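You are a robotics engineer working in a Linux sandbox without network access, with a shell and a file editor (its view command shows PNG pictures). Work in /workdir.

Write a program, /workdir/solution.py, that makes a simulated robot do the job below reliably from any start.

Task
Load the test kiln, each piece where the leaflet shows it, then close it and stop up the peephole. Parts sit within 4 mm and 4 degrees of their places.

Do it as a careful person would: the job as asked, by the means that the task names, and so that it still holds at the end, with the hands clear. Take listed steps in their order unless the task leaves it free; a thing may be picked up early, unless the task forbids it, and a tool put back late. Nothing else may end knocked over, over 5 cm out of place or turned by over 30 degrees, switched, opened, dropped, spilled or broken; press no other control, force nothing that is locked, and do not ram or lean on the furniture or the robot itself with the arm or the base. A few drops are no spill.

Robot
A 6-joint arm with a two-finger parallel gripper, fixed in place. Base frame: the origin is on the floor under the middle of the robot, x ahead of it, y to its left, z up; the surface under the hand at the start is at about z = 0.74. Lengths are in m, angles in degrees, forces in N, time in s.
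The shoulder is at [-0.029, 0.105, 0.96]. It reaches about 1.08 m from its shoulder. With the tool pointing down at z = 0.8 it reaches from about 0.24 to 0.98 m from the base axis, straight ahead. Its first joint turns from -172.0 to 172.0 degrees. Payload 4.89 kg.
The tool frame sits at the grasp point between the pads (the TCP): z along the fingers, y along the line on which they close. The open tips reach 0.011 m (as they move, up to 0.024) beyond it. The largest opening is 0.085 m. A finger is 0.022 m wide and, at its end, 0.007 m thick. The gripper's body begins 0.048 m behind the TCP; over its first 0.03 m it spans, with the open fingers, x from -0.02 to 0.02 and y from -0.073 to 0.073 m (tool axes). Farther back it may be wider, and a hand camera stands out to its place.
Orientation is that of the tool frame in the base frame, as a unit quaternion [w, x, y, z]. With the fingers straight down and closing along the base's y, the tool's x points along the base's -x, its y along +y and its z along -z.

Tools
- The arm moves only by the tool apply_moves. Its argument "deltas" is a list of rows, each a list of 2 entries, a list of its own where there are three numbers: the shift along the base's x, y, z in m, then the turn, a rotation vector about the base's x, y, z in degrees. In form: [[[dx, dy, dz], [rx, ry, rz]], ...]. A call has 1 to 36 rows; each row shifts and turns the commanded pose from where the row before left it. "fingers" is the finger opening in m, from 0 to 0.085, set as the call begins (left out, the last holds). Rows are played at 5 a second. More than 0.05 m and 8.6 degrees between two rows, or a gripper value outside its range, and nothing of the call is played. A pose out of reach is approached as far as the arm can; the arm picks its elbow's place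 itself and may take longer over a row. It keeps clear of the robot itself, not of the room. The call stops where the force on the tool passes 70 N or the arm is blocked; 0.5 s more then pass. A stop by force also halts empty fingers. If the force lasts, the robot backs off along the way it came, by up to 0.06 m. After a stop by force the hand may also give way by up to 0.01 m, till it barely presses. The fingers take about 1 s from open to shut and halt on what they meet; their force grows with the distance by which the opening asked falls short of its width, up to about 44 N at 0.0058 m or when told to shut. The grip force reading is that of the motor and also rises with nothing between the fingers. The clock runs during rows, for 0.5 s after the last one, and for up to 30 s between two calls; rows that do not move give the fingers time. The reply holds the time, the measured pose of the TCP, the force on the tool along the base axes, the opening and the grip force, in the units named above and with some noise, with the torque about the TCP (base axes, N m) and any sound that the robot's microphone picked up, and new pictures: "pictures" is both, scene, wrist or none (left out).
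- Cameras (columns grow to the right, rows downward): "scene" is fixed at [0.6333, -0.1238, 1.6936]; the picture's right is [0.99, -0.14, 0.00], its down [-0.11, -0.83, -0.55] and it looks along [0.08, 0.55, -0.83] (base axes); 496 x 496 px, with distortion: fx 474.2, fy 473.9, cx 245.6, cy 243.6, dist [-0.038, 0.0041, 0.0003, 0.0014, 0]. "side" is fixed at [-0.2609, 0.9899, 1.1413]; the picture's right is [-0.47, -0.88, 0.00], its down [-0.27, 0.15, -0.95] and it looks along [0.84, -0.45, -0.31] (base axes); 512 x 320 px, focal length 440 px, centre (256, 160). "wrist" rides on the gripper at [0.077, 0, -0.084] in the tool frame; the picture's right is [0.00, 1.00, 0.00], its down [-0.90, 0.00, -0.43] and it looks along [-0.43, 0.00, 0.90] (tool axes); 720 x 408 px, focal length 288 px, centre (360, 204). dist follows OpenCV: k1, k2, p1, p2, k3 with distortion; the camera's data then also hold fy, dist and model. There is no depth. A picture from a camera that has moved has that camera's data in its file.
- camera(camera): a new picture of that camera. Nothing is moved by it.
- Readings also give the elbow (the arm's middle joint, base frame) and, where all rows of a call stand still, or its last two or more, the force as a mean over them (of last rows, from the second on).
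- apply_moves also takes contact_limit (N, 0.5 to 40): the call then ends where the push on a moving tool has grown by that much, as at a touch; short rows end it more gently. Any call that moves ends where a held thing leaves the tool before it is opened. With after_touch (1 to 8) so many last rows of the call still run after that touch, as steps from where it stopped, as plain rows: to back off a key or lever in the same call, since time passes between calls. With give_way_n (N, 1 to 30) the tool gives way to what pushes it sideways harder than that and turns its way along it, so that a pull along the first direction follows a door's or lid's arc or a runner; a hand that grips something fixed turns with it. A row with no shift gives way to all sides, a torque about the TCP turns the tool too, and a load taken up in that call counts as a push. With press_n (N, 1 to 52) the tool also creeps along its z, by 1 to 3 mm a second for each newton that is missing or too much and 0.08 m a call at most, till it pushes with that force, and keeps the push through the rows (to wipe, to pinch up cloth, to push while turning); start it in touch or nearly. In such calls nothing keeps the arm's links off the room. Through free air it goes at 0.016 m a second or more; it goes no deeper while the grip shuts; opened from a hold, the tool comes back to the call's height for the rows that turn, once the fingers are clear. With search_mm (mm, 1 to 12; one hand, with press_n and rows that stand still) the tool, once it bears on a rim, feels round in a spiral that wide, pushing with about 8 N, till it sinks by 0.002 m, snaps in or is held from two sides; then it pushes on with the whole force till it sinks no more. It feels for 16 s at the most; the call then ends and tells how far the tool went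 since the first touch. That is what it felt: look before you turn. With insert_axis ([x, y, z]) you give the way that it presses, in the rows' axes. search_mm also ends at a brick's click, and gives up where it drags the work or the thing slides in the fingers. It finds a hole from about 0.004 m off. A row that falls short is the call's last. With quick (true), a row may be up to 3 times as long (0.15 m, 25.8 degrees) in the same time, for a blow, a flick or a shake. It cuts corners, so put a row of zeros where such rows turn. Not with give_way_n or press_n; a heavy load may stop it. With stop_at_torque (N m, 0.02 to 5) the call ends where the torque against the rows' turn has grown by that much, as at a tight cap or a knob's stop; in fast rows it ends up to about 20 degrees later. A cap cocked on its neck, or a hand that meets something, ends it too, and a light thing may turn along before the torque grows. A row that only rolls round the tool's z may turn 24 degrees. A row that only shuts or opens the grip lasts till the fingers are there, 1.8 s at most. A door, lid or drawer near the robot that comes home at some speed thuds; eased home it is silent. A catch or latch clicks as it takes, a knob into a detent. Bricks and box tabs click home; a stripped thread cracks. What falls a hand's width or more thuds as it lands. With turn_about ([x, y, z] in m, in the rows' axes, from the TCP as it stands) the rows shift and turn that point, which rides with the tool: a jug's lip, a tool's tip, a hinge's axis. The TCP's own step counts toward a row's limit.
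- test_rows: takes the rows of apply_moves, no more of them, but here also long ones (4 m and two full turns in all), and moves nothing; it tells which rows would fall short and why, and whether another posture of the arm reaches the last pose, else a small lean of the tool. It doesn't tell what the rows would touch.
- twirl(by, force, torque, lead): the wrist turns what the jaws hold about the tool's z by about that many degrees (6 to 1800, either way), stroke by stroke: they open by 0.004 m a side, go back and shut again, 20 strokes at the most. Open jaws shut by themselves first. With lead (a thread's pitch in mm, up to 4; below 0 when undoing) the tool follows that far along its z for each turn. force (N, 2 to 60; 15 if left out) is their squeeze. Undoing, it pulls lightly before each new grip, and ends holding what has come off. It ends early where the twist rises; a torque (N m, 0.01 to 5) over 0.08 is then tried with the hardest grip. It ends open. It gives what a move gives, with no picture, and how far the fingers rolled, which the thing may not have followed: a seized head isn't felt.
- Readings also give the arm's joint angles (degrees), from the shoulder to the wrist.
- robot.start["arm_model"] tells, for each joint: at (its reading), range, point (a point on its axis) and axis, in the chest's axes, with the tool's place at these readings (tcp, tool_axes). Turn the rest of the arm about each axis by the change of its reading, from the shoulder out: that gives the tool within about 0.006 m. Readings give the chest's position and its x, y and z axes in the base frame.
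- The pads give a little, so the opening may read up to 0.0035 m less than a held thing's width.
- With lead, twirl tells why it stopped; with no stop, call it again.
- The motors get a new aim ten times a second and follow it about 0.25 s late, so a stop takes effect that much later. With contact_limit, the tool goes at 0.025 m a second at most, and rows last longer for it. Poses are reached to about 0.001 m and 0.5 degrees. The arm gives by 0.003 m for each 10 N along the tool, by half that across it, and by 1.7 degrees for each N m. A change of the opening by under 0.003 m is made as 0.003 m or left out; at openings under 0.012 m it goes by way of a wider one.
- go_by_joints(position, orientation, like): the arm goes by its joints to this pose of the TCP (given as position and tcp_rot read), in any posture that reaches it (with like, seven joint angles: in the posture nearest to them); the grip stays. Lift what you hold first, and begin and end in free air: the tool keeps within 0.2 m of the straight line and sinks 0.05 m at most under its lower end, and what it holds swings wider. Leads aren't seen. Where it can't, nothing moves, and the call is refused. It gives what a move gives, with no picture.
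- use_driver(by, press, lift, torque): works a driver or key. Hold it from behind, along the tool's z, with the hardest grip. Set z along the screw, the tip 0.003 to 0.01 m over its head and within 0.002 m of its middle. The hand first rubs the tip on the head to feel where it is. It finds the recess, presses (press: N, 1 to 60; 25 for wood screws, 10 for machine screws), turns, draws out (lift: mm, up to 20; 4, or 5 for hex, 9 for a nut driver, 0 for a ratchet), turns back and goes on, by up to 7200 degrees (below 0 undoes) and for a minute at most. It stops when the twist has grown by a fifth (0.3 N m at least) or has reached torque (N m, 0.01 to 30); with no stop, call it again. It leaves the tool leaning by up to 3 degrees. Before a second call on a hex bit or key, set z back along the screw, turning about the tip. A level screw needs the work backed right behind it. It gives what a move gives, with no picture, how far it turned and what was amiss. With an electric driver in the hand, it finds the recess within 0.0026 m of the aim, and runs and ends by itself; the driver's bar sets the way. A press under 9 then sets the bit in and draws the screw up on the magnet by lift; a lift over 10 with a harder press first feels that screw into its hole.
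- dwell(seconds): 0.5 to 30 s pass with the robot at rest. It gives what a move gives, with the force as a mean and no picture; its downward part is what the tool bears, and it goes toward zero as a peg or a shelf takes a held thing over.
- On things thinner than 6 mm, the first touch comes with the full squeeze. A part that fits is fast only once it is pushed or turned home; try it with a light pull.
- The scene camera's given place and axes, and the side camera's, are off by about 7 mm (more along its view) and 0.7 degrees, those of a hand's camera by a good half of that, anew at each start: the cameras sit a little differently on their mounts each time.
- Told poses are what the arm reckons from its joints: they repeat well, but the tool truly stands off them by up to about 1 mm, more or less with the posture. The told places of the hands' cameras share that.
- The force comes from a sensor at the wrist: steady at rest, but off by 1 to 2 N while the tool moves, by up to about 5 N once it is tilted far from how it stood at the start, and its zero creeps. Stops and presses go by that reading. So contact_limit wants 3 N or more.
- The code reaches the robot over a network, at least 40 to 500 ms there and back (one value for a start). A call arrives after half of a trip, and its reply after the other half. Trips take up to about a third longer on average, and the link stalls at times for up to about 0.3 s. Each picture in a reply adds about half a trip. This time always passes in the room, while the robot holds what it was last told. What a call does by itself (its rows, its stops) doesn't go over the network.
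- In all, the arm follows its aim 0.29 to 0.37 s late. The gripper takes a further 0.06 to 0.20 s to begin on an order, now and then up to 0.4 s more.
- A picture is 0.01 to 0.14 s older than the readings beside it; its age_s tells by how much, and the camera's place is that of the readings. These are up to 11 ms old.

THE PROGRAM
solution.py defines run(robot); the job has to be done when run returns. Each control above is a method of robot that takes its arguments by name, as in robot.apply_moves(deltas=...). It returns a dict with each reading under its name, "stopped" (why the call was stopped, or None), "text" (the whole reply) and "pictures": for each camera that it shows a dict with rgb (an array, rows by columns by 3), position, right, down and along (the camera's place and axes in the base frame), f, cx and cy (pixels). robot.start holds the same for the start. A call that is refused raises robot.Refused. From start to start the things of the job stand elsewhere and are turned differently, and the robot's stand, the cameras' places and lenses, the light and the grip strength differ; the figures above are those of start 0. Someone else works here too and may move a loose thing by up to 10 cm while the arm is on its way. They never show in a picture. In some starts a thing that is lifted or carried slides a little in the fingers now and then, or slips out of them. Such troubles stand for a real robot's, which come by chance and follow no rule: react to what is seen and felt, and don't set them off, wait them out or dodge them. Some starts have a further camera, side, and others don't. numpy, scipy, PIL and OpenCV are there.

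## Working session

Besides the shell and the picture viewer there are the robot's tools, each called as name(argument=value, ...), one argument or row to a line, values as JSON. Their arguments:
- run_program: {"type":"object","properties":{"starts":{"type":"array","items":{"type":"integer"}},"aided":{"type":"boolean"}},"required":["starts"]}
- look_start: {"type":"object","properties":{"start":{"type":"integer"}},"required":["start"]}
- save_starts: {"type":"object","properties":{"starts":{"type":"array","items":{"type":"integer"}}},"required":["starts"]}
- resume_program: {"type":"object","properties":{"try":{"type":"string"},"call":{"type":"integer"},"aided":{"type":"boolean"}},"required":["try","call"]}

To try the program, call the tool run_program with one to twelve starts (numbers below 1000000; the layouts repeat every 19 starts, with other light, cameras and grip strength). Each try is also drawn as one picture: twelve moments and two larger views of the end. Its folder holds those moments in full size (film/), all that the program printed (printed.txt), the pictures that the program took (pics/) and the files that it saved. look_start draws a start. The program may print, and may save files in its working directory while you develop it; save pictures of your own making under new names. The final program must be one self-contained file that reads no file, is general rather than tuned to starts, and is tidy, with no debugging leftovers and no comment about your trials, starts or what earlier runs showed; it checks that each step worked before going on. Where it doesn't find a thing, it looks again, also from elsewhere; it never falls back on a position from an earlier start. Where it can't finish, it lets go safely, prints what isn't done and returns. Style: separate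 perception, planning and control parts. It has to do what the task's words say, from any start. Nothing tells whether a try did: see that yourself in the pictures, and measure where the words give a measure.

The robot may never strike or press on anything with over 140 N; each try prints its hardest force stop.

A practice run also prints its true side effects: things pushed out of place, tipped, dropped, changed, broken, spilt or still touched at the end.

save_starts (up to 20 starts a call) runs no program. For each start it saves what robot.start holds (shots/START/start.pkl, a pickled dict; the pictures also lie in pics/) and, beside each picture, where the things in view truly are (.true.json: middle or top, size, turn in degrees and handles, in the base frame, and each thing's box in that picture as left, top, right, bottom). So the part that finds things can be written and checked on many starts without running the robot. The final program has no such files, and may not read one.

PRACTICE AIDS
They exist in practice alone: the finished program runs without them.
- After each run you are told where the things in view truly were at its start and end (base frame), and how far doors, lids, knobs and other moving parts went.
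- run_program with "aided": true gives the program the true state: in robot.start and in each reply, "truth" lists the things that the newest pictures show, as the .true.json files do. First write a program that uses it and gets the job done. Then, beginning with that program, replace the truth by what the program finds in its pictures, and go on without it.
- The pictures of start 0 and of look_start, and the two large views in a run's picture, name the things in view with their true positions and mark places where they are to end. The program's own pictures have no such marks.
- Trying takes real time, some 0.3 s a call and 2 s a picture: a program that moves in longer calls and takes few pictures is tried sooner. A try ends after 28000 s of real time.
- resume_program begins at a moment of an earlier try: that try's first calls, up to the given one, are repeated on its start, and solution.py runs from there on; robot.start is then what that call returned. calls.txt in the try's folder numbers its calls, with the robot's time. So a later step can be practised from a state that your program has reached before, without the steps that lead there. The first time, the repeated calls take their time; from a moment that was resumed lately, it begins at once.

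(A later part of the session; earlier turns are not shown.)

```bash
cd /workdir && cat src/e_arm.py src/f_plan.py src/g_control.py
```

```text
# ======================================================================================
# Planning
# ======================================================================================

class Kinematics:
    """The six joints of the arm, in the posture that it starts in (elbow up, wrist outward)."""

    def __init__(self, start):
        model = start["arm_model"]
        point, axis = np.array(model["point"]), np.array(model["axis"])
        self.hub = np.array(start["chest position"]) + point[0]
        self.upper = length(np.cross(point[3] - point[1], axis[1]))
        self.fore = length(np.cross(point[4] - point[3], axis[1]))
        self.aside = (point[5] - point[0]) @ axis[1]
        self.wrist = (point[5] - point[6]) @ axis[5]
        self.hand = (np.array(model["tcp"]) - point[5]) @ axis[6]
        self.limits = np.delete(np.array(model["range"]), 2, axis=0)

    def joints(self, pose, spare=0.0):
        """The joint angles for a tool pose, or None; `spare` is the reach to keep in hand."""
        x, z = pose[:3, 0], pose[:3, 2]
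        centre = pose[:3, 3] - self.hand * z - self.hub
        radius = np.hypot(centre[0], centre[1])
        if radius < 0.3:
            return None
        pan = np.arctan2(centre[1], centre[0]) - np.arcsin(self.aside / radius)
        out, side = np.array([np.cos(pan), np.sin(pan), 0]), np.array([-np.sin(pan), np.cos(pan), 0])
        link = unit(np.cross(z, side))
        wrist = centre - self.wrist * link
        stretch = np.hypot(wrist @ out, wrist[2])
        if stretch > self.upper + self.fore - spare:
            return None
        elbow = np.arccos(min((stretch ** 2 - self.upper ** 2 - self.fore ** 2)
                              / (2 * self.upper * self.fore), 0.999))
        lift = (np.arctan2(wrist @ out, wrist[2])
                - np.arctan2(self.fore * np.sin(elbow), self.upper + self.fore * np.cos(elbow)))
        pitch = np.arctan2(-link[2], link @ out)
        roll = np.arctan2(np.cross(x, link) @ z, -link @ x)
        angles = np.degrees([pan, lift, elbow, lift + elbow - pitch, np.arccos(z @ side), roll])
        inside = (angles > self.limits[:, 0]) & (angles < self.limits[:, 1])
        return angles if inside.all() else None

    def reaches(self, pose, spare=6 * MM):
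        """Whether the pose is in reach with some stretch and some roll to spare."""
        angles = self.joints(pose, spare)
        return angles is not None and abs(angles[5]) < self.limits[5, 1] - 1000 * spare

    def flight(self, start, end, level, tuck):
        """Tool poses that rise to a level, drawn in by `tuck`, go round the arm's base and come down.

        The hand turns the way that keeps the last joint off its stops. None if a pose is out of reach.
        """
        first, last = self.joints(start, -5 * MM), self.joints(end)
        if first is None or last is None:
            return None
        spin = (last[0] - last[5]) - (first[0] - first[5])
        spin += wrap(bearing(end[:, 1]) - bearing(start[:, 1]) - spin)
        unspun = turn(-spin * Z) @ end
        places = []
        for pose, angles in ((start, first), (end, last)):
            out = pose[:2, 3] - self.hub[:2]
            places.append(np.array([length(out), angles[0] + wrap(bearing(out) - angles[0]), pose[2, 3]]))
        corners = np.array([(*places[0], 0), (places[0][0] - tuck, places[0][1], level, 0),
                            (places[1][0] - tuck, places[1][1], level, 1), (*places[1], 1)])
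        poses = [start]
        for a, b in itertools.pairwise(corners):
            count = int(np.ceil(length((b - a) * (1, np.radians(a[0]), 1, np.radians(spin) / 8)) / 0.02))
            for radius, pan, z, share in np.linspace(a, b, count + 1)[1:]:
                pose = turn(spin * share * Z) @ blend(start, unspun, share)
                pose[:3, 3] = apply(turn(pan * Z), (radius, 0, z)) + self.hub * (1, 1, 0)
                if self.joints(pose, 2 * MM) is None:
                    return None
                poses.append(pose)
        return poses


def hand_pose(place, heading, lean=0.0):
    """Fingers down and the camera facing the heading; a lean tips the fingers that way too."""
    return shift(place) @ turn(heading * Z) @ turn((180 - lean) * Y)


def viewpoint(target, heading, lean, distance):
    """The tool pose whose camera shows the target in the part of the picture free of fingers."""
    pose = hand_pose((0, 0, 0), heading, lean)
    sight = apply(turn(14 * Y), CAMERA_ALONG)
    return shift(target - apply(pose, CAMERA_AT + distance * sight)) @ pose


# Where the pads bear (mm in the thing's frame), the camera's heading, the width gripped, how far the
# tips may pass that point, the level that they keep above, and how little the site is liked.
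Site = namedtuple("Site", "point heading width depth floor cost", defaults=[2.5, 0])
Grip = namedtuple("Grip", "tool width cost")
Move = namedtuple("Move", "grip pick target cost")

SITES = {
    PINK_DISH: [Site((0, 0, 18), 0, 44, 12)],
    YELLOW_DISH: [Site((0, 0, 18), 0, 44, 12)],
    CUP: [Site((0, 0, 26), 0, 40, 13)],
    VASE: [Site((0, 0, 18), 0, 42, 9)],
    BOWL: [Site((0, 0, 24), 0, 46, 13)],
    PROP: [Site((aside, 0, 26), 0, 18, 10, cost=abs(aside) / 12) for aside in (0, -20, 20, -40, 40, -52, 52)],
    SHELF: [Site((0, aside, 6), 90, 52, 5, 1.8, abs(aside) / 8) for aside in (0, -20, 20, -40, 40)],
    CONE_PACK: [Site((0, 0, 8), 0, 18, 6), Site((0, 0, 8), 90, 42, 6, cost=1)],
    WALL: [Site((aside, y, 95), heading, 22, 18, cost=abs(aside) / 6)
           for y in (-84, 84) for heading in (0, 180) for aside in (0, -20, 20, -40, 40)]
    + [Site((x, aside, 95), heading, 22, 18, cost=abs(aside) / 6)
       for x in (-84, 84) for heading in (90, -90) for aside in (-30, 30, -45, 45)],
    LID: [Site((0, 0, 43), heading, 31.5, 12, 28) for heading in range(0, 90, 15)],
    BUNG: [Site((0, -17, 12), heading, 24, 9) for heading in (90, -90)]
    + [Site((0, 0, 12), heading, 50, 9, cost=2) for heading in (0, 180)]}
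PICK_ROOM, PLACE_ROOM = 12 * MM, 7 * MM
HOVER = 0.07


@functools.cache
def grips(shape):
    """The ways to hold a shape, the best first. The hand leans only about its closing line."""
    found = []
    for site, lean in itertools.product(SITES[shape], (0, 10, -10, 20, -20, 30, -30, 40)):
        room = site.point[2] - site.floor - 11 * abs(np.sin(np.radians(lean)))
        depth, width = min(site.depth, room / np.cos(np.radians(lean))) * MM, site.width * MM
        tool = hand_pose(MM * np.array(site.point), site.heading, lean) @ shift((depth - finger_reach(width)) * Z)
        if depth > 1.5 * MM and clearance(hand_at(tool, width + PICK_ROOM), [Thing(shape, np.eye(4))]) > 2 * MM:
            found.append(Grip(tool, width, site.cost + (lean / 20) ** 2 + 0.2 * (lean < 0)))
    return sorted(found, key=lambda grip: grip.cost)


def hand_at(tool, opening, held=None):
    """Points of the hand, and of what it holds, at a tool pose."""
    points = hand_points(round(opening / MM))
    if held:
        points = np.vstack([points, apply(held.pose, held.shape.shell)])
    return apply(tool, points)


class Planner:
    """Chooses grips, resting places and ways through the air."""

    RELAY_COST = 4

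    def __init__(self, kinematics, scene):
        self.kinematics, self.scene = kinematics, scene

    def way_out(self, thing):
        """The straight shift that takes a thing from where it is into free air."""
        if thing.shape is BUNG and thing.pose[2, 3] > self.scene.level + 0.06:
            return -0.045 * unit(thing.pose[:3, 1] * (1, 1, 0))
        tops = [apply(other.pose, other.shape.corners)[:, 2].max() for other in self.scene.placed
                if length((other.middle - thing.middle)[:2]) < thing.shape.radius]
        return max([HOVER, *(top + 0.02 - thing.pose[2, 3] for top in tops)]) * Z

    def stance(self, thing, grip, room):
        """The best of the tool poses that hold a thing by a grip, as (cost, pose); None if there is none."""
        out, options = shift(self.way_out(thing)), []
        for yaw in range(0, 360, thing.shape.symmetry or 15):
            tool = thing.pose @ turn(yaw * Z) @ grip.tool
            if self.kinematics.reaches(out @ tool) and self.kinematics.reaches(tool):
                gap = clearance(hand_at(tool, grip.width + room), self.scene.things, thing.pose[2, 3] + 2 * MM)
                if gap > 1.5 * MM:
                    options.append((12 * MM / gap + (self.kinematics.joints(tool)[5] / 130) ** 2, tool))
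        return min(options, key=lambda option: option[0], default=None)

    def stances(self, thing, room):
        """The grips by which a thing can be held where it is, as (cost, grip, tool pose), the best first."""
        found = [(grip, self.stance(thing, grip, room)) for grip in grips(thing.shape)]
        return sorted(((grip.cost + stance[0], grip, stance[1]) for grip, stance in found if stance),
                      key=lambda entry: entry[0])

    def onward(self, stances, thing, room, limit=np.inf):
        """Of stances taken elsewhere, the best whose grip also serves for the thing where it is."""
        best = None
        for cost, grip, tool in stances:
            if cost >= limit:
                break
            stance = self.stance(thing, grip, room)
            if stance and cost + stance[0] < limit:
                limit = cost + stance[0]
                best = Move(grip, tool, stance[1] @ inverse(grip.tool), limit)
        return best

    def move(self, thing, target):
        """How to bring a thing to its target or, where that is better, first to a rest on the table."""
        shape = thing.shape
        picks = self.stances(thing, PICK_ROOM)
        best = self.onward(picks, Thing(shape, target), PLACE_ROOM)
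        if not picks or (best and best.cost < picks[0][0] + self.RELAY_COST):
            return best
        places = self.stances(Thing(shape, target), PLACE_ROOM)
        for cost, rest in self.rests(thing) if places else ():
            limit = (best.cost if best else np.inf) - cost - self.RELAY_COST
            first = self.onward(picks, rest, PICK_ROOM, limit - places[0][0])
            second = first and self.onward(places, rest, PICK_ROOM, limit - first.cost)
            if second:
                best = first._replace(cost=first.cost + second.cost + cost + self.RELAY_COST)
        return best

    def rests(self, thing):
        """Free places on the table for a thing, as (cost, thing), the nearest first."""
        shape, found = thing.shape, []
        for point in apply(self.scene.kiln.pose, level_grid(0.55, 0.25, 0.05)).reshape(-1, 3):
            distance = length((point - thing.middle)[:2])
            if distance > 0.4 or self.scene.table.distance(point) > -0.7 * shape.radius:
                continue
            for yaw in range(0, shape.symmetry or 1, 30):
                rest = Thing(shape, standing_at(*point[:2], bearing(thing.pose[:, 0]) + yaw, point[2]))
                if clearance(apply(rest.pose, shape.shell), self.scene.things) > 0.03:
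                    found.append((6 * distance + abs(wrap(yaw)) / 180, rest))
        return sorted(found, key=lambda entry: entry[0])

    def route(self, start, end, opening, held=None, others=()):
        """Tool poses from start to end that are in reach and clear, no higher than need be; or None."""
        things = [*self.scene.things, *others]

        def gap(tool):
            points = hand_at(tool, opening, held)
            return min(clearance(points, things), points[:, 2].min() - self.scene.level)

        enough = min(0.025, gap(start) - MM, gap(end) - MM)
        best, best_gap = None, min(4 * MM, enough)
        for rise, tuck in sorted(itertools.product((0, 0.04, 0.08, 0.13, 0.2), (0, 0.03, 0.08, 0.16)), key=sum):
            level = max(start[2, 3], end[2, 3]) + rise
            poses = self.kinematics.flight(start, end, level, tuck)
            least = min(map(gap, poses)) if poses else -1
            if least >= enough:
                return poses
            if least > best_gap:
                best, best_gap = poses, least
        return best

    def outlook(self, target, heading, distance, lean=0):
        """A pose in reach and in free air from which the camera shows the target, or None."""
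        for more_lean, more_turn in itertools.product((0, 8, -8, 16, 24, 32), (0, -25, 25)):
            pose = viewpoint(target, heading + more_turn, lean + more_lean, distance)
            if self.kinematics.reaches(pose) and clearance(hand_at(pose, WIDEST_OPENING), self.scene.things) > 0.03:
                return pose
        return None


# ======================================================================================
# Control
# ======================================================================================

class Trouble(Exception):
    """A step went wrong in a way that another attempt may mend."""


def row_between(start, end):
    return [(end[:3, 3] - start[:3, 3]).tolist(), turn_between(start, end).tolist()]


def paced(poses, step):
    """Poses along this way, `step` apart at most, with a soft start and a soft stop."""
    costs = [max(length(b[:3, 3] - a[:3, 3]) / step, length(turn_between(a, b)) / 7.5, 1e-6)
             for a, b in itertools.pairwise(poses)]
    marks = np.r_[0, np.cumsum(costs)]
    for count in itertools.count(1):
        speeds = np.minimum(np.minimum(np.arange(1, count + 1), np.arange(count, 0, -1)) / 3, 1)
        if speeds.sum() >= marks[-1]:
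            break
    places = np.interp(np.cumsum(speeds) / speeds.sum() * marks[-1], marks, np.arange(len(poses)))
    legs = np.minimum(places.astype(int), len(poses) - 2)
    return [blend(poses[leg], poses[leg + 1], place - leg) for leg, place in zip(legs, places)]


class Arm:
    """Moves, grips and pictures. `aim` is the pose that the motors have been told."""

    STILL = [[0, 0, 0], [0, 0, 0]]

    def __init__(self, robot):
        self.robot = robot
        self.reading = robot.start
        self.aim = self.pose
        self.lens = Lens()

    @property
    def pose(self):
        pose = shift(self.reading["position"])
        pose[:3, :3] = Rotation.from_quat(np.roll(self.reading["tcp_rot"], -1)).as_matrix()
        return pose

    @property
    def opening(self):
        return self.reading["gripper_width"]

    def is_at(self, pose, distance, angle):
        return length(pose[:3, 3] - self.pose[:3, 3]) < distance and length(turn_between(self.pose, pose)) < angle

    def play(self, poses, **options):
        """Go through poses, a row each, until the last or a stop; tells whether there was a stop."""
        rows = [row_between(a, b) for a, b in itertools.pairwise([self.aim, *poses])]
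        for first in range(0, len(rows), 36):
            self.reading = self.robot.apply_moves(deltas=rows[first:first + 36], **options)
            if self.reading["stopped"]:
                self.aim = self.pose
                return True
        # The aim is drawn toward the reading, which takes out sag and drift but not every jitter.
        self.aim = blend(poses[-1], self.pose, 0.3 if self.is_at(poses[-1], 1.2 * MM, 0.8) else 1)
        return False

    def follow(self, poses, step=0.04, **options):
        """Go through the poses in free air and end precisely at the last."""
        for _ in range(3):
            if self.play(paced([self.aim, *poses], step), **options):
                raise Trouble(f"a move was {self.reading['stopped']}")
            if self.is_at(poses[-1], 1.2 * MM, 0.8) or not self.is_at(poses[-1], 0.03, 10):
                break
            poses = poses[-1:]
        if not self.is_at(poses[-1], 4 * MM, 2):
            raise Trouble("the arm did not get to its pose")

    def feel(self, goal, limit, beyond=0.0):
        """Go straight to a pose, and `beyond` it, until a touch; the last millimetres go slowly.

        Gives how far short of the goal the tool stopped, or None if it touched nothing.
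        """
        way = goal[:3, 3] - self.aim[:3, 3]
        distance = length(way)
        slow = max(distance - 4 * MM, 0)
        marks = np.r_[np.linspace(0, slow, 1 + int(np.ceil(slow / (5 * MM))))[:-1],
                      np.linspace(slow, distance + beyond, 1 + int(np.ceil((distance + beyond - slow) / MM)))]
        if self.play([blend(self.aim, goal, mark / distance) for mark in marks[1:]], contact_limit=limit):
            return float((goal[:3, 3] - self.pose[:3, 3]) @ unit(way))
        return None

    def set_fingers(self, opening):
        self.reading = self.robot.apply_moves(deltas=[self.STILL] * 4, fingers=float(opening))

    def look(self):
        picture = self.robot.camera(camera="wrist")["pictures"]["wrist"]
        return View(picture, self.lens, self.pose, self.opening)
```

```bash
cd /workdir && cat src/h_job.py dev/hook.py dev/lib.py dev/show.py dev/build.sh; ls runs dev
```

```text
class Loader:
    """Does the leaflet's steps one after the other, and checks each."""

    ATTEMPTS = 6
    CLOSE_ENOUGH = (2.3 * MM, 2.3)

    def __init__(self, robot):
        self.arm = Arm(robot)
        self.kinematics = Kinematics(robot.start)
        self.scene = self.planner = None

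    def run(self):
        self.survey()
        for shape, place in STEPS:
            self.load(shape, self.scene.kiln.pose @ place)
        self.go(self.planner.outlook(self.scene.kiln.middle, bearing(self.scene.kiln.pose[:, 1]), 0.42, 15))

    # ---- getting about and looking

    def go(self, pose, opening=WIDEST_OPENING, held=None, others=()):
        poses = None if pose is None else self.planner.route(self.arm.aim, pose, opening, held, others)
        if poses is None:
            raise Trouble("there is no clear way")
        if held:
            self.arm.follow(poses, 0.03)
        else:
            self.arm.follow(poses, 0.045, fingers=opening)

    def look_from(self, outlooks, others=()):
        """Pictures from those of the outlooks (target, heading, distance, lean) that can be got to."""
        views = []
        for outlook in outlooks:
            try:
                self.go(self.planner.outlook(*outlook), others=others)
                views.append(self.arm.look())
            except Trouble as trouble:
                note('no view', trouble)
        return views

    def look_over_table(self):
        kiln = self.scene.kiln.pose
        ahead = bearing(kiln[:, 1])
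        return self.look_from((apply(kiln, (x, y, 0)), ahead + veer, distance, lean) for x, y, veer, distance, lean in [
            (-0.3, 0.17, 10, 0.46, 22), (-0.4, -0.16, 0, 0.42, 3), (0, -0.17, 0, 0.42, 3),
            (0.4, -0.16, 0, 0.42, 3), (0.33, 0.15, -10, 0.46, 22), (0, 0.2, 0, 0.47, 24)])

    def survey(self):
        start = self.arm.robot.start
        guess = guess_kiln(View(start["pictures"]["scene"], Lens()), self.arm.pose[:3, 3])[0]
        self.scene = Scene(guess)
        self.planner = Planner(self.kinematics, self.scene)
        views = self.look_from([(guess.middle, bearing(guess.middle), 0.38, 0)])
        kiln = self.scene.kiln = face_front(guess_kiln(views[0], self.arm.pose[:3, 3])[0], views)
        ahead = bearing(kiln.pose[:, 1])
        views += self.look_from((kiln.middle, ahead + veer, 0.28, lean)
                                for veer, lean in ((-135, -15), (-65, 0), (65, 0), (135, -15)))
        kiln = self.scene.kiln = face_front(calibrate(kiln, views), views)
        self.arm.lens.grey = measure_grey(kiln, views)
        views += self.look_over_table()
        self.scene.kiln = calibrate(kiln, views)
        self.scene.take_stock(views)
        note('survey', self.scene.kiln.pose[:3, 3].round(4), round(bearing(self.scene.kiln.pose[:, 0]), 2), len(views), len(self.scene.loose), len(self.scene.cards), scene=self.scene)

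    def seek(self, shape, last):
        """Find a thing: where it is believed to be, around its last place, then all over the table."""
        if last:
            ahead = bearing(last.middle)
            views = self.look_from([(last.middle, ahead + veer, 0.33, 10) for veer in (-30, 30)], [last])
            for z in {round(last.pose[2, 3], 3), self.scene.level}:
                thing = views and self.scene.sight(Thing(shape, standing_at(*last.middle[:2], bearing(last.pose[:, 0]), z)), views, 0.2)
                if thing:
                    return thing
        if last or not any(thing.shape is shape for thing in self.scene.loose):
            self.scene.take_stock(self.look_over_table())
        for thing in self.scene.loose:
            if thing.shape is shape:
                self.scene.loose.remove(thing)
                return thing
        raise Trouble("it is nowhere to be seen")

    # ---- handling

    def load(self, shape, target):
        """Bring one thing to its place, and see that it is there."""
        thing = last = None
        for _ in range(self.ATTEMPTS):
            try:
                thing = thing or self.seek(shape, last)
                distance, angle = offset(thing, target)
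                if distance < self.CLOSE_ENOUGH[0] + MM * (shape is BUNG) and angle < self.CLOSE_ENOUGH[1] + 3 * (shape is BUNG):
                    note('placed', shape.name, round(distance / MM, 1), round(angle, 1))
                    self.scene.placed.append(thing)
                    return
                last = thing
                move, held = self.pick(thing, target)
                last = Thing(shape, move.target)
                thing = self.put(held, move)
            except Trouble as trouble:
                print(f"{shape.name}: {trouble}")
                thing = None
        raise Trouble(f"the {shape.name} could not be put in its place")

    def pick(self, thing, target):
        """Take a thing up; gives the move that it is taken for and its pose in the tool frame."""
        for _ in range(4):
            move = self.planner.move(thing, target)
            if move is None:
                raise Trouble("no grip serves")
            note('move', thing.shape.name, round(move.cost, 1), round(move.grip.cost, 1), self.kinematics.joints(move.pick).round(), 'relay' if offset(Thing(thing.shape, move.target), target)[0] > .01 else '')
            out = shift(self.planner.way_out(thing))
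            self.go(out @ move.pick, move.grip.width + PICK_ROOM, others=[thing])
            seen = self.scene.sight(thing, [self.arm.look()])
            if seen is None:
                raise Trouble("it is not where it was")
            distance, angle = offset(seen, thing.pose)
            tool, thing = seen.pose @ inverse(thing.pose) @ move.pick, seen
            if distance < 5 * MM and angle < 4:
                break
        else:
            raise Trouble("it does not stay in one place")
        self.arm.follow([out @ tool])
        if self.arm.feel(tool, 6) is not None:
            self.arm.follow([out @ tool], 0.02)
            raise Trouble("the fingers met something on their way down")
        self.arm.set_fingers(move.grip.width - 8 * MM)
        note('grip', round(self.arm.opening / MM, 1), self.arm.reading['finger_force'], self.arm.reading['wrist_force'], ((self.arm.pose - tool)[:3, 3] / MM).round(1))
        if abs(self.arm.opening - move.grip.width + MM) > 4.5 * MM:
            self.arm.set_fingers(move.grip.width + PICK_ROOM)
            self.arm.follow([out @ tool], 0.02)
            raise Trouble("the fingers did not shut on it")
        held = Thing(thing.shape, inverse(move.grip.tool))
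        self.first = fit_in_hand(held, self.arm.look(), self.scene.things)[0]
        self.arm.follow([out @ tool], 0.02)
        return move, held

    def put(self, held, move):
        """Set a held thing down at the move's target; gives it as it is then seen, or None."""
        thing = Thing(held.shape, move.target)
        way = self.planner.way_out(thing)
        self.go(shift(way) @ thing.pose @ inverse(held.pose), move.grip.width, held)
        nominal = held
        for _ in range(3):
            fit, score = fit_in_hand(self.first, self.arm.look(), self.scene.things)
            if score < 0.35 or self.arm.opening < move.grip.width - 6 * MM:
                self.arm.set_fingers(WIDEST_OPENING)
                raise Trouble("it is not in the fingers")
            distance, angle = offset(fit, self.first.pose)
            if distance > 1.2 * MM or angle > 2.5:
                held = Thing(held.shape, fit.pose @ inverse(self.first.pose) @ nominal.pose)
                note('slid', round(distance / MM, 1), round(angle, 1))
            tool = thing.pose @ inverse(held.pose)
            self.arm.follow([shift(way) @ tool])
            short = self.arm.feel(tool, 7 if held.shape is BUNG else 5, beyond=4 * MM)
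            note('touch', short and round(short / MM, 1), self.arm.reading['wrist_force'], round(self.arm.opening / MM, 1))
            if short is None or short < 3.5 * MM:
                break
            self.arm.follow([shift(way) @ tool], 0.02)
        self.arm.set_fingers(move.grip.width + PLACE_ROOM)
        self.arm.follow([shift(way) @ tool], 0.02)
        if way[2] == 0:
            views = self.look_from([(thing.middle, bearing(thing.pose[:, 1]) + veer, 0.2, 15) for veer in (-55, 55)], [thing])
            return self.scene.sight_bung(thing, views)
        self.arm.set_fingers(WIDEST_OPENING)
        return self.scene.sight(thing, [self.arm.look()])


def run(robot):
    Loader(robot).run()

# ---- dev hook
import pickle, traceback, time
_notes = []
def note(*a, thing=None, scene=None):
    _notes.append((_L.n, len(_L.shots) - 1, ' '.join(map(str, a)), thing and (thing.shape.name, thing.pose), scene and [(t.shape.name, t.pose) for t in scene.things]))
class _Log:
    def __init__(s, robot): s._r = robot; s.start = robot.start; s.Refused = robot.Refused; s.shots = []; s.last = robot.start; s.n = 0; s.calls = []
    def __getattr__(s, name):
        f = getattr(s._r, name)
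        def call(**kw):
            r = f(**kw); s.n += 1
            if 'position' in r: s.last = r
            s.calls.append((s.n, name, kw, {k: v for k, v in r.items() if k != 'pictures'}))
            if r.get('stopped') and 'contact_limit' not in kw or 'sound' in r: note('!!', r.get('stopped'), r.get('sound'))
            for cam, p in (r.get('pictures') or {}).items():
                s.shots.append(dict(cam=cam, pic=p, n=s.n, r={k: s.last[k] for k in ('position', 'tcp_rot', 'gripper_width', 't')}, truth=r.get('truth')))
            return r
        return call
_run = run
_print = print
def print(*a): note('PRINT', *a); _print(*a)
_Arm_init = Arm.__init__
def _init(self, robot): _Arm_init(self, robot); _L.lens = self.lens
Arm.__init__ = _init
def run(robot):
    global _L
    _L = _Log(robot); t0 = time.process_time()
    try: _run(_L)
    except Exception: note(traceback.format_exc()); _print(traceback.format_exc()[-400:])
    finally:
        note('cpu', round(time.process_time() - t0), 'sim', _L.last['t'], 'pictures', len(_L.shots))
        for s in _L.shots: s['pic'] = {**s['pic'], 'rgb': None}
        pickle.dump(dict(start={k: v for k, v in robot.start.items() if k != 'pictures'}, shots=_L.shots, notes=_notes, calls=_L.calls, mount=_L.lens.mount, grey=_L.lens.grey), open('log.pkl', 'wb'))
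        open('notes.txt', 'w').write('\n'.join(f'{n} p{i} {t}' for n, i, t, _, _ in _notes) + '\n')
import glob, pickle, json, sys, time
for _f in sorted(glob.glob('/workdir/src/*.py')): exec(compile(open(_f).read(), _f, 'exec'))
def note(*a,**k): pass
def quat_pose(r):
    q=r['tcp_rot'];T=shift(r['position']);T[:3,:3]=Rotation.from_quat([q[1],q[2],q[3],q[0]]).as_matrix();return T
def grid(ims,n,f):
    ims=list(ims)
    while len(ims)%n: ims.append(ims[0]*0)
    cv2.imwrite(f,np.vstack([np.hstack(ims[j:j+n]) for j in range(0,len(ims),n)])[...,::-1].clip(0,255).astype(np.uint8))
def overlay(view,things,others=(),k=1,col=(0,255,255)):
    im=cv2.resize(view.image.clip(0,255).astype(np.uint8),None,fx=k,fy=k,interpolation=cv2.INTER_CUBIC)
    for t in things:
        for p in Outline(t,view,[o for o in others if o is not t]).pixels: cv2.circle(im,tuple(((p*k-.5)*16).astype(int)),9,col,-1,cv2.LINE_AA,4)
    return im
def zoom(view,thing,others=(),size=240,scale=1.5,label=''):
    c=view.project(thing.middle);k=size/2/(scale*max(thing.shape.radius,thing.shape.height/2)/view.pixel_size(thing.middle))
    M=np.array([[-k,0,size/2+k*(c[0]-.5)],[0,-k,size/2+k*(c[1]-.5)]]);im=cv2.warpAffine(view.image.clip(0,255).astype(np.uint8),M,(size,size),flags=cv2.INTER_CUBIC)
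    for q in Outline(thing,view,others).pixels: cv2.circle(im,tuple(((M@[q[0]-.5,q[1]-.5,1])*16).astype(int)),10,(0,255,255),-1,cv2.LINE_AA,4)
    cv2.putText(im,label,(3,14),0,.45,(255,255,0),1);return im
def load(run,lens=None):
    start,shots=pickle.load(open(f'/workdir/runs/{run}/log.pkl','rb'));lens=lens or Lens()
    return start,[View(s['pic'],lens,quat_pose(s['r']),s['r']['gripper_width']) for s in shots if s['cam']=='wrist']
def truth(n):
    d={}
    import os
    for f in glob.glob(f'/workdir/shots/{n%19}/pics/*.true.json'):
        for t in json.load(open(f))['things']: d[(t['name'],tuple(t['centre']))]=t
    return list(d.values())
SH={'kiln prop':PROP,'kiln shelf':SHELF,'pink unfired dish':PINK_DISH,'yellow unfired dish':YELLOW_DISH,'blue unfired cup':CUP,'green unfired vase':VASE,'purple unfired bowl':BOWL,'witness cone pack':CONE_PACK,'kiln wall section':WALL,'kiln lid':LID,'peephole bung':BUNG}
def true_things(n): return [Thing(SH[t['name']],standing_at(*t['centre'][:2],t['yaw'])) for t in truth(n) if t['name'] in SH]
def calibrated(n):
    cal=pickle.load(open('/workdir/dev/cal.pkl','rb'));start,V=load(f'007_start{n}');V[0].lens.mount=cal[n][1];return start,V,Thing(KILN,cal[n][0])
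def err(t,T):
    o=min((o for o in T if o.shape is t.shape),key=lambda o:length(o.middle-t.middle),default=None)
    if o is None: return 0,0
    return length(o.middle-t.middle)/MM, wrap(bearing(t.pose[:,0])-bearing(o.pose[:,0]),t.shape.symmetry) if t.shape.symmetry else 0
NAMES={s.name:s for s in (KILN,PINK_DISH,YELLOW_DISH,CUP,VASE,BOWL,PROP,SHELF,CONE_PACK,WALL,LID,BUNG,LEAFLET,PLAN_CARD)}
class Run:
    def __init__(s,run):
        s.dir=glob.glob(f'/workdir/runs/*{run}')[0];s.__dict__.update(pickle.load(open(s.dir+'/log.pkl','rb')));s.lens=Lens();s.lens.mount=s.mount;s.lens.grey=s.grey
        s.files=sorted(glob.glob(s.dir+'/pics/*_wrist.png'),key=lambda f:int(f.split('/')[-1].split('_')[0]))[1:]
        s.shots=[x for x in s.shots if x['cam']=='wrist']
        sc=[n[4] for n in s.notes if n[4]];s.scene=[Thing(NAMES[a],p) for a,p in sc[0]] if sc else None
    def view(s,i):
        sh=s.shots[i];return View({**sh['pic'],'rgb':cv2.imread(s.files[i])[...,::-1]},s.lens,quat_pose(sh['r']),sh['r']['gripper_width'])
    def things(s,i): return [Thing(NAMES[n[3][0]],n[3][1]) for n in s.notes if n[1]==i and n[3]]
def topview(k,things,extra=(),s=700):
    im=np.full((int(.7*s),int(1.3*s),3),255,np.uint8);f=lambda P:np.int32((apply(inverse(k.pose),P)[:,:2]*(1,-1)+(.65,.38))*s)
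    for t in things:
        for so in t.shape.bulk: cv2.polylines(im,[cv2.convexHull(f(apply(t.pose,so.corners)))],True,(0,0,0),1,cv2.LINE_AA)
    for P in extra:
        for q in f(P): cv2.circle(im,tuple(map(int,q)),1,(255,0,0),-1)
    return im
exec(open('/workdir/dev/lib.py').read())
R=Run(sys.argv[1]);ims=[];z=sys.argv[2]=='z'
for i in map(int,sys.argv[2+z:]):
    v=R.view(i);T=R.things(i)
    im=zoom(v,T[-1],size=360,scale=1.7) if z else overlay(v,T[-1:]);cv2.putText(im,str(i),(5,20),0,.7,(255,255,0),2);ims.append(im)
grid(ims,4 if z else 2,'view/a.png')
#!/bin/sh
cd /workdir && cat src/*.py dev/hook.py > solution.py && python -c "import solution" && rm -rf __pycache__
dev:
base.py
build.sh
cal.pkl
col.pkl
collect.py
ex1.py
ex2.py
ex3.py
ex4.py
he14.pkl
hook.py
lib.py
m1.pkl
m1.py
m2.py
m3.py
mc.py
measure.py
r1.py
show.py
t1.py
t2.py
t3.py
t4.py
t5.py
t6.py
t7.py
t8.py
t9.py

runs:
002_start0
003_start7
004_start7
005_start14
006_start14
007_start0
007_start1
007_start10
007_start11
007_start2
007_start3
007_start4
007_start5
007_start6
007_start7
007_start8
007_start9
008_start5
009_start5
010_start0
010_start1
010_start2
010_start3
010_start4
010_start6
010_start7
010_start8
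```

```bash
cd /workdir && cat runs/010_start0/notes.txt | cut -c1-200 | tail -50; echo ------; cat runs/010_start3/notes.txt | cut -c1-200 | tail -40
```

```text
162 p47 grip 42.0 42.7 [0.1, -0.2, 0.0] [-0.5 -0.3 -0.5]
163 p48 in hand cone pack [0.7  0.69] [-0.6  0.7 -0.7] [-0.  -0.8  0.2]
166 p49 in hand cone pack [0.78 0.78] [-0.6 -0.9  0.3] [ 0.1  0.1 -0. ]
168 p49 touch -0.1 [0.5, -0.2, 1.0] 42.0
172 p50 sight cone pack 0.71 [0.0009 0.8901]
172 p50 placed cone pack 0.9 0.9
172 p50 move purple bowl 1.4 0.0 [ 23.  65.  44. 109.  90.  22.] 
174 p51 sight purple bowl 0.65 [0.0003 0.    ]
177 p51 grip 44.8 33.7 [0.6, -0.1, 0.3] [-0.4 -0.2  0.2]
178 p52 in hand purple bowl [0.53 0.53] [ 0.1  0.5 -0.1] [-0.1 -0.6 -0. ]
181 p53 in hand purple bowl [0.5 0.5] [ 0.4 -0.6 -0.4] [ 0.2 -0.4  0. ]
183 p53 touch 1.1 [0.6, -0.1, 0.7] 44.4
187 p54 sight purple bowl 0.65 [0.0009 0.    ]
187 p54 placed purple bowl 0.9 0.0
187 p54 move wall section 5.7 4.0 [ 50.  74.  32. 143.  73. -22.] 
189 p55 sight wall section 0.82 [0.001  0.0795]
192 p55 grip 22.0 43.7 [-1.3, -0.5, 1.0] [ 0.  -0.2  0.3]
193 p56 in hand wall section [0.29 0.18] [-1.3 -0.2  1.7] [-0.3 -0.1 -0.4]
196 p57 in hand wall section [0.32 0.37] [ 0.5  0.3 -0.6] [0.4 0.  0.2]
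197 p57 PRINT wall section: it is not in the fingers
201 p59 sight wall section 0.37 [ 0.1882 89.0915]
201 p59 sight wall section 0.24 [ 0.1872 89.4568]
213 p65 PRINT wall section: it is nowhere to be seen
217 p67 sight wall section 0.39 [ 0.1882 89.1245]
217 p67 sight wall section 0.22 [0.0096 2.7659]
229 p73 PRINT wall section: it is nowhere to be seen
233 p75 sight wall section 0.38 [0.0073 0.8911]
233 p75 sight wall section 0.22 [0.0099 2.8294]
245 p81 PRINT wall section: it is nowhere to be seen
249 p83 sight wall section 0.38 [0.0073 0.7601]
249 p83 sight wall section 0.23 [0.0089 2.6042]
261 p89 PRINT wall section: it is nowhere to be seen
265 p91 sight wall section 0.37 [0.0072 1.0036]
265 p91 sight wall section 0.21 [0.0094 2.8124]
277 p97 PRINT wall section: it is nowhere to be seen
277 p97 Traceback (most recent call last):
  File "solution.py", line 1382, in run
    try: _run(_L)
         ~~~~^^^^
  File "solution.py", line 1353, in run
    Loader(robot).run()
    ~~~~~~~~~~~~~~~~~^^
  File "solution.py", line 1200, in run
    self.load(shape, self.scene.kiln.pose @ place)
    ~~~~~~~~~^^^^^^^^^^^^^^^^^^^^^^^^^^^^^^^^^^^^^
  File "solution.py", line 1286, in load
    raise Trouble(f"the {shape.name} could not be put in its place")
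<run_path>.Trouble: the wall section could not be put in its place

277 p97 cpu 76 sim 576.5 pictures 98
------
266 p76 in hand bung [0.78 0.67] [0.3 0.4 0.3] [-0.1 -0.9 -0.1]
268 p76 touch 20.6 [-0.6, 0.5, -0.1] 24.0
275 p78 sight bung 0.0 [-0.1  2.5 -0.9] [ 7.8 -0.  -1.1]
279 p80 sight bung 0.44 [ 0.1472 90.7727]
279 p80 sight bung 0.51 [ 0.215  89.1111]
279 p80 move bung 3.7 0.2 [ 42.  33. 110. 142.  80. -92.] 
281 p81 sight bung 0.5 [3.370000e-02 1.788452e+02]
281 p81 move bung 3.7 0.2 [ 51.  34. 106. 140. 100.  95.] 
283 p82 sight bung 0.52 [5.95000e-02 8.96591e+01]
283 p82 move bung 5.0 0.5 [ 50.  37.  97. 125.  89.   4.] 
285 p83 sight bung 0.46 [3.10000e-02 9.17194e+01]
285 p83 PRINT bung: it is not where it was
289 p85 sight bung 0.38 [ 0.1871 68.0085]
289 p85 sight bung 0.4 [ 0.1881 71.4054]
302 p91 PRINT bung: it is nowhere to be seen
306 p93 sight bung 0.46 [ 0.2405 98.2569]
306 p93 sight bung 0.46 [ 0.2404 97.857 ]
318 p99 move bung 4.2 0.2 [  0.  49.  76. 118.  97. 133.] 
320 p100 sight bung 0.5 [0.0452 3.4926]
320 p100 PRINT bung: it is not where it was
324 p102 sight bung 0.45 [0.1829 3.1437]
324 p102 sight bung 0.45 [0.1827 3.0642]
336 p108 move bung 4.2 0.2 [  0.  49.  76. 118.  97. 134.] 
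338 p109 sight bung 0.48 [0.0451 3.3169]
338 p109 PRINT bung: it is not where it was
338 p109 Traceback (most recent call last):
  File "solution.py", line 1382, in run
    try: _run(_L)
         ~~~~^^^^
  File "solution.py", line 1353, in run
    Loader(robot).run()
    ~~~~~~~~~~~~~~~~~^^
  File "solution.py", line 1200, in run
    self.load(shape, self.scene.kiln.pose @ place)
    ~~~~~~~~~^^^^^^^^^^^^^^^^^^^^^^^^^^^^^^^^^^^^^
  File "solution.py", line 1286, in load
    raise Trouble(f"the {shape.name} could not be put in its place")
<run_path>.Trouble: the bung could not be put in its place

338 p109 cpu 74 sim 720.6 pictures 110
```

```bash
cd /workdir && cat runs/010_start3/notes.txt | cut -c1-200 | sed -n '/wall section/,$p' | head -40; python dev/show.py 010_start3 74 75 76 77 78 80; for s in 0 1 2 3 4 6 7 8; do echo $s; grep -E "bung" runs/010_start$s/notes.txt | head -8 | cut -c1-150; grep -A4 "in hand bung" runs/010_start$s/notes.txt | grep touch; done
```

```text
172 p50 move wall section 9.4 2.2 [ 62.  75.  24. 126.  76. -25.] relay
175 p51 sight wall section 0.84 [0.0005 0.1099]
178 p51 grip 21.9 27.4 [-1.3, -0.7, 0.8] [-0.1 -0.2  0.9]
179 p52 in hand wall section [0.71 0.71] [0.6 0.1 0.2] [-0.2  0.3 -0. ]
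182 p53 in hand wall section [0.78 0.73] [-0.4  0.1  0.4] [-0.5 -0.1  0.1]
182 p53 slid 1.3 0.5
184 p53 touch 0.7 [-0.2, 0.2, -2.4] 21.9
188 p54 sight wall section 0.86 [0.0005 0.0874]
188 p54 move wall section 1.5 0.0 [56. 65. 33. 98. 90. -4.] 
190 p55 sight wall section 0.83 [0.0003 0.0188]
193 p55 grip 21.9 27.0 [-1.3, -1.4, 1.2] [0.2 0.3 0.4]
194 p56 in hand wall section [0.83 0.82] [ 0.6 -0.   0.2] [-0.3  0.1 -0.1]
197 p57 in hand wall section [0.76 0.83] [ 1.3  1.  -0.7] [ 0.9 -0.4  0.1]
199 p57 touch 0.7 [0.5, -0.3, -4.7] 21.9
203 p58 sight wall section 0.87 [0.0016 0.0128]
203 p58 placed wall section 1.6 0.0
203 p58 move lid 0.8 0.2 [ 14.  67.  40. 116.  87. -16.] 
205 p59 sight lid 0.88 [0.0006 0.0697]
208 p59 grip 31.6 27.3 [-0.8, 0.0, 0.1] [-0.1  0.4  0.4]
209 p60 in hand lid [0.84 0.84] [ 0.5 -0.1  0. ] [-0.5  0.   0.3]
212 p61 in hand lid [0.82 0.82] [0.  0.1 0.1] [-0.2 -0.1  0. ]
214 p61 touch 0.0 [0.0, 0.0, -2.0] 31.6
218 p62 sight lid 0.88 [0.0011 0.1188]
218 p62 placed lid 1.1 0.1
218 p62 move bung 3.4 0.2 [ 14.  53.  70. 128.  99.  64.] 
220 p63 sight bung 0.81 [0.0005 0.4593]
223 p63 grip 24.0 27.5 [-0.4, 0.2, 0.0] [-0.6  0.1 -0.3]
224 p64 in hand bung [0.79 0.8 ] [-2.   1.1  0.5] [-0.1  0.2 -0.3]
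227 p65 in hand bung [0.79 0.79] [ 3.6  0.6 -2.7] [ 0.7 -0.8  0.9]
227 p65 slid 4.5 1.4
229 p65 touch 28.1 [-1.5, -1.4, -0.9] 24.0
231 p66 in hand bung [0.82 0.8 ] [ 0.4  0.5 -0.4] [0.7 0.7 0.6]
233 p66 touch 28.3 [-0.9, -1.1, -0.7] 24.0
235 p67 in hand bung [0.81 0.8 ] [ 0.6  0.4 -0.8] [0.7 0.7 0.9]
237 p67 touch 28.2 [-1.4, -1.5, -0.8] 24.0
245 p69 sight bung 0.0 [-0.5  2.7 -0.5] [ 8.4 -0.2 -1. ]
249 p71 sight bung 0.45 [ 0.1477 91.0984]
249 p71 sight bung 0.81 [ 0.1185 24.857 ]
249 p71 move bung 3.4 1.0 [ 37.  37. 112. 166.  79. -31.] 
251 p72 sight bung 0.78 [5.000e-04 6.613e-01]
0
1
226 p67 move bung 12.5 3.0 [ 26.  72.  37. 127.  81. -27.] relay
228 p68 sight bung 0.67 [1.1000e-03 2.3273e+00]
232 p69 in hand bung [0.66 0.67] [-2.2  0.7  2.9] [ 0.2  1.3 -0.4]
235 p70 in hand bung [0.73 0.73] [ 0.7  0.6 -0.7] [-0.   0.9 -0.1]
241 p71 sight bung 0.69 [0.001  0.0702]
241 p71 move bung 3.6 0.2 [ 20.  72.  31. 108.  81. -64.] 
243 p72 sight bung 0.84 [0.0008 0.4076]
247 p73 in hand bung [0.74 0.73] [-0.6  0.5  0.8] [-0.2 -0.3 -0.4]
237 p70 touch 1.1 [0.1, 0.8, 2.0] 49.9
252 p74 touch None [-4.8, -5.4, 0.6] 23.9
2
202 p58 move bung 3.9 0.2 [  -4.   57.   60.  113.   81. -116.] 
204 p59 sight bung 0.82 [0.0005 0.1463]
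208 p60 in hand bung [0.85 0.85] [-0.9 -0.4  0.5] [0.2 0.4 0.3]
211 p61 in hand bung [0.82 0.82] [-0.3 -0.1 -0.1] [ 0.1 -1.   0.1]
215 p62 in hand bung [0.72 0.83] [-0.2  0.2 -0.4] [-0.  -1.2 -0. ]
224 p64 sight bung 0.82 [ 0.4 -0.4 -0.7] [ 2.3 -1.   0.4]
224 p64 placed bung 0.9 2.6
213 p61 touch 22.4 [0.4, 0.3, -0.7] 23.9
217 p62 touch 0.3 [-0.4, -0.2, -1.4] 23.9
3
218 p62 move bung 3.4 0.2 [ 14.  53.  70. 128.  99.  64.] 
220 p63 sight bung 0.81 [0.0005 0.4593]
224 p64 in hand bung [0.79 0.8 ] [-2.   1.1  0.5] [-0.1  0.2 -0.3]
227 p65 in hand bung [0.79 0.79] [ 3.6  0.6 -2.7] [ 0.7 -0.8  0.9]
231 p66 in hand bung [0.82 0.8 ] [ 0.4  0.5 -0.4] [0.7 0.7 0.6]
235 p67 in hand bung [0.81 0.8 ] [ 0.6  0.4 -0.8] [0.7 0.7 0.9]
245 p69 sight bung 0.0 [-0.5  2.7 -0.5] [ 8.4 -0.2 -1. ]
249 p71 sight bung 0.45 [ 0.1477 91.0984]
229 p65 touch 28.1 [-1.5, -1.4, -0.9] 24.0
233 p66 touch 28.3 [-0.9, -1.1, -0.7] 24.0
237 p67 touch 28.2 [-1.4, -1.5, -0.8] 24.0
260 p74 touch 21.6 [-1.1, -0.5, 0.3] 24.0
264 p75 touch 21.4 [-0.2, 0.1, 0.0] 24.0
268 p76 touch 20.6 [-0.6, 0.5, -0.1] 24.0
4
202 p58 move bung 3.2 0.2 [ -5.  54.  70. 134.  87. -18.] 
204 p59 sight bung 0.8 [0.0003 0.2068]
208 p60 in hand bung [0.8 0.8] [0.1 0.3 0.3] [-0.2  0.3 -0.1]
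211 p61 in hand bung [0.86 0.87] [ 0.3  0.1 -0.6] [-0.  -0.7 -0. ]
219 p63 sight bung 0.81 [-0.7 -0.6 -1.1] [ 2.2 -1.4 -0.2]
219 p63 placed bung 1.4 2.6
213 p61 touch -0.6 [-0.8, -0.4, -0.3] 23.9
6
203 p58 move bung 7.7 2.2 [ 22.  43. 107. 178.  79. -21.] 
205 p59 sight bung 0.74 [0.0007 0.1227]
209 p60 in hand bung [0.66 0.64] [ 0.3 -0.3 -0.6] [0.3 0.  0. ]
212 p61 in hand bung [0.66 0.48] [-1.1 -0.2  2.5] [ 0.1 -1.5 -0.1]
221 p63 sight bung 0.84 [ 0.2 -1.1 -0.9] [2.  1.2 1.5]
221 p63 placed bung 1.4 2.8
214 p61 touch None [-2.0, -0.1, 0.7] 24.1
7
265 p79 move bung 3.3 0.2 [  5.  52.  75. 137.  90.  -2.] 
267 p80 sight bung 0.82 [0.0004 0.2435]
271 p81 in hand bung [0.8 0.8] [-1.6  0.6  1. ] [-0.2  0.4 -0.4]
274 p82 in hand bung [0.79 0.79] [-1.5  0.1  1.9] [0.1 1.3 0.3]
278 p83 in hand bung [0.82 0.81] [-1.8 -0.4  2.8] [0.1 1.4 0.4]
286 p85 sight bung 0.81 [-0.9 -0.5 -1.1] [ 1.9 -0.8  0.1]
286 p85 placed bung 1.5 2.0
276 p82 touch 24.0 [0.6, 0.0, 0.2] 24.1
280 p83 touch -0.5 [-0.3, -0.6, 0.1] 24.1
8
217 p62 move bung 3.1 0.2 [ 18.  42.  96. 146.  95.  33.] 
219 p63 sight bung 0.84 [0.0004 0.2308]
223 p64 in hand bung [0.83 0.83] [-1.2  0.   0.5] [ 0.1  0.3 -0. ]
226 p65 in hand bung [0.83 0.83] [ 1.7 -0.6  0.5] [ 0.1 -1.4  0.5]
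230 p66 in hand bung [0.82 0.82] [ 1.5 -0.2  0.5] [ 0.  -1.7  0.2]
234 p67 in hand bung [0.83 0.81] [ 1.1 -0.5  0.8] [ 0.1 -1.7  0.4]
243 p69 sight bung 0.8 [-0.3 -0.8 -1.5] [ 2.3 -0.2  1.4]
243 p69 placed bung 1.7 2.7
228 p65 touch 21.0 [-1.2, 2.6, 0.0] 24.1
232 p66 touch 21.8 [-0.6, 0.5, -0.7] 24.1
236 p67 touch -0.0 [-1.3, 0.3, 0.3] 24.1
```

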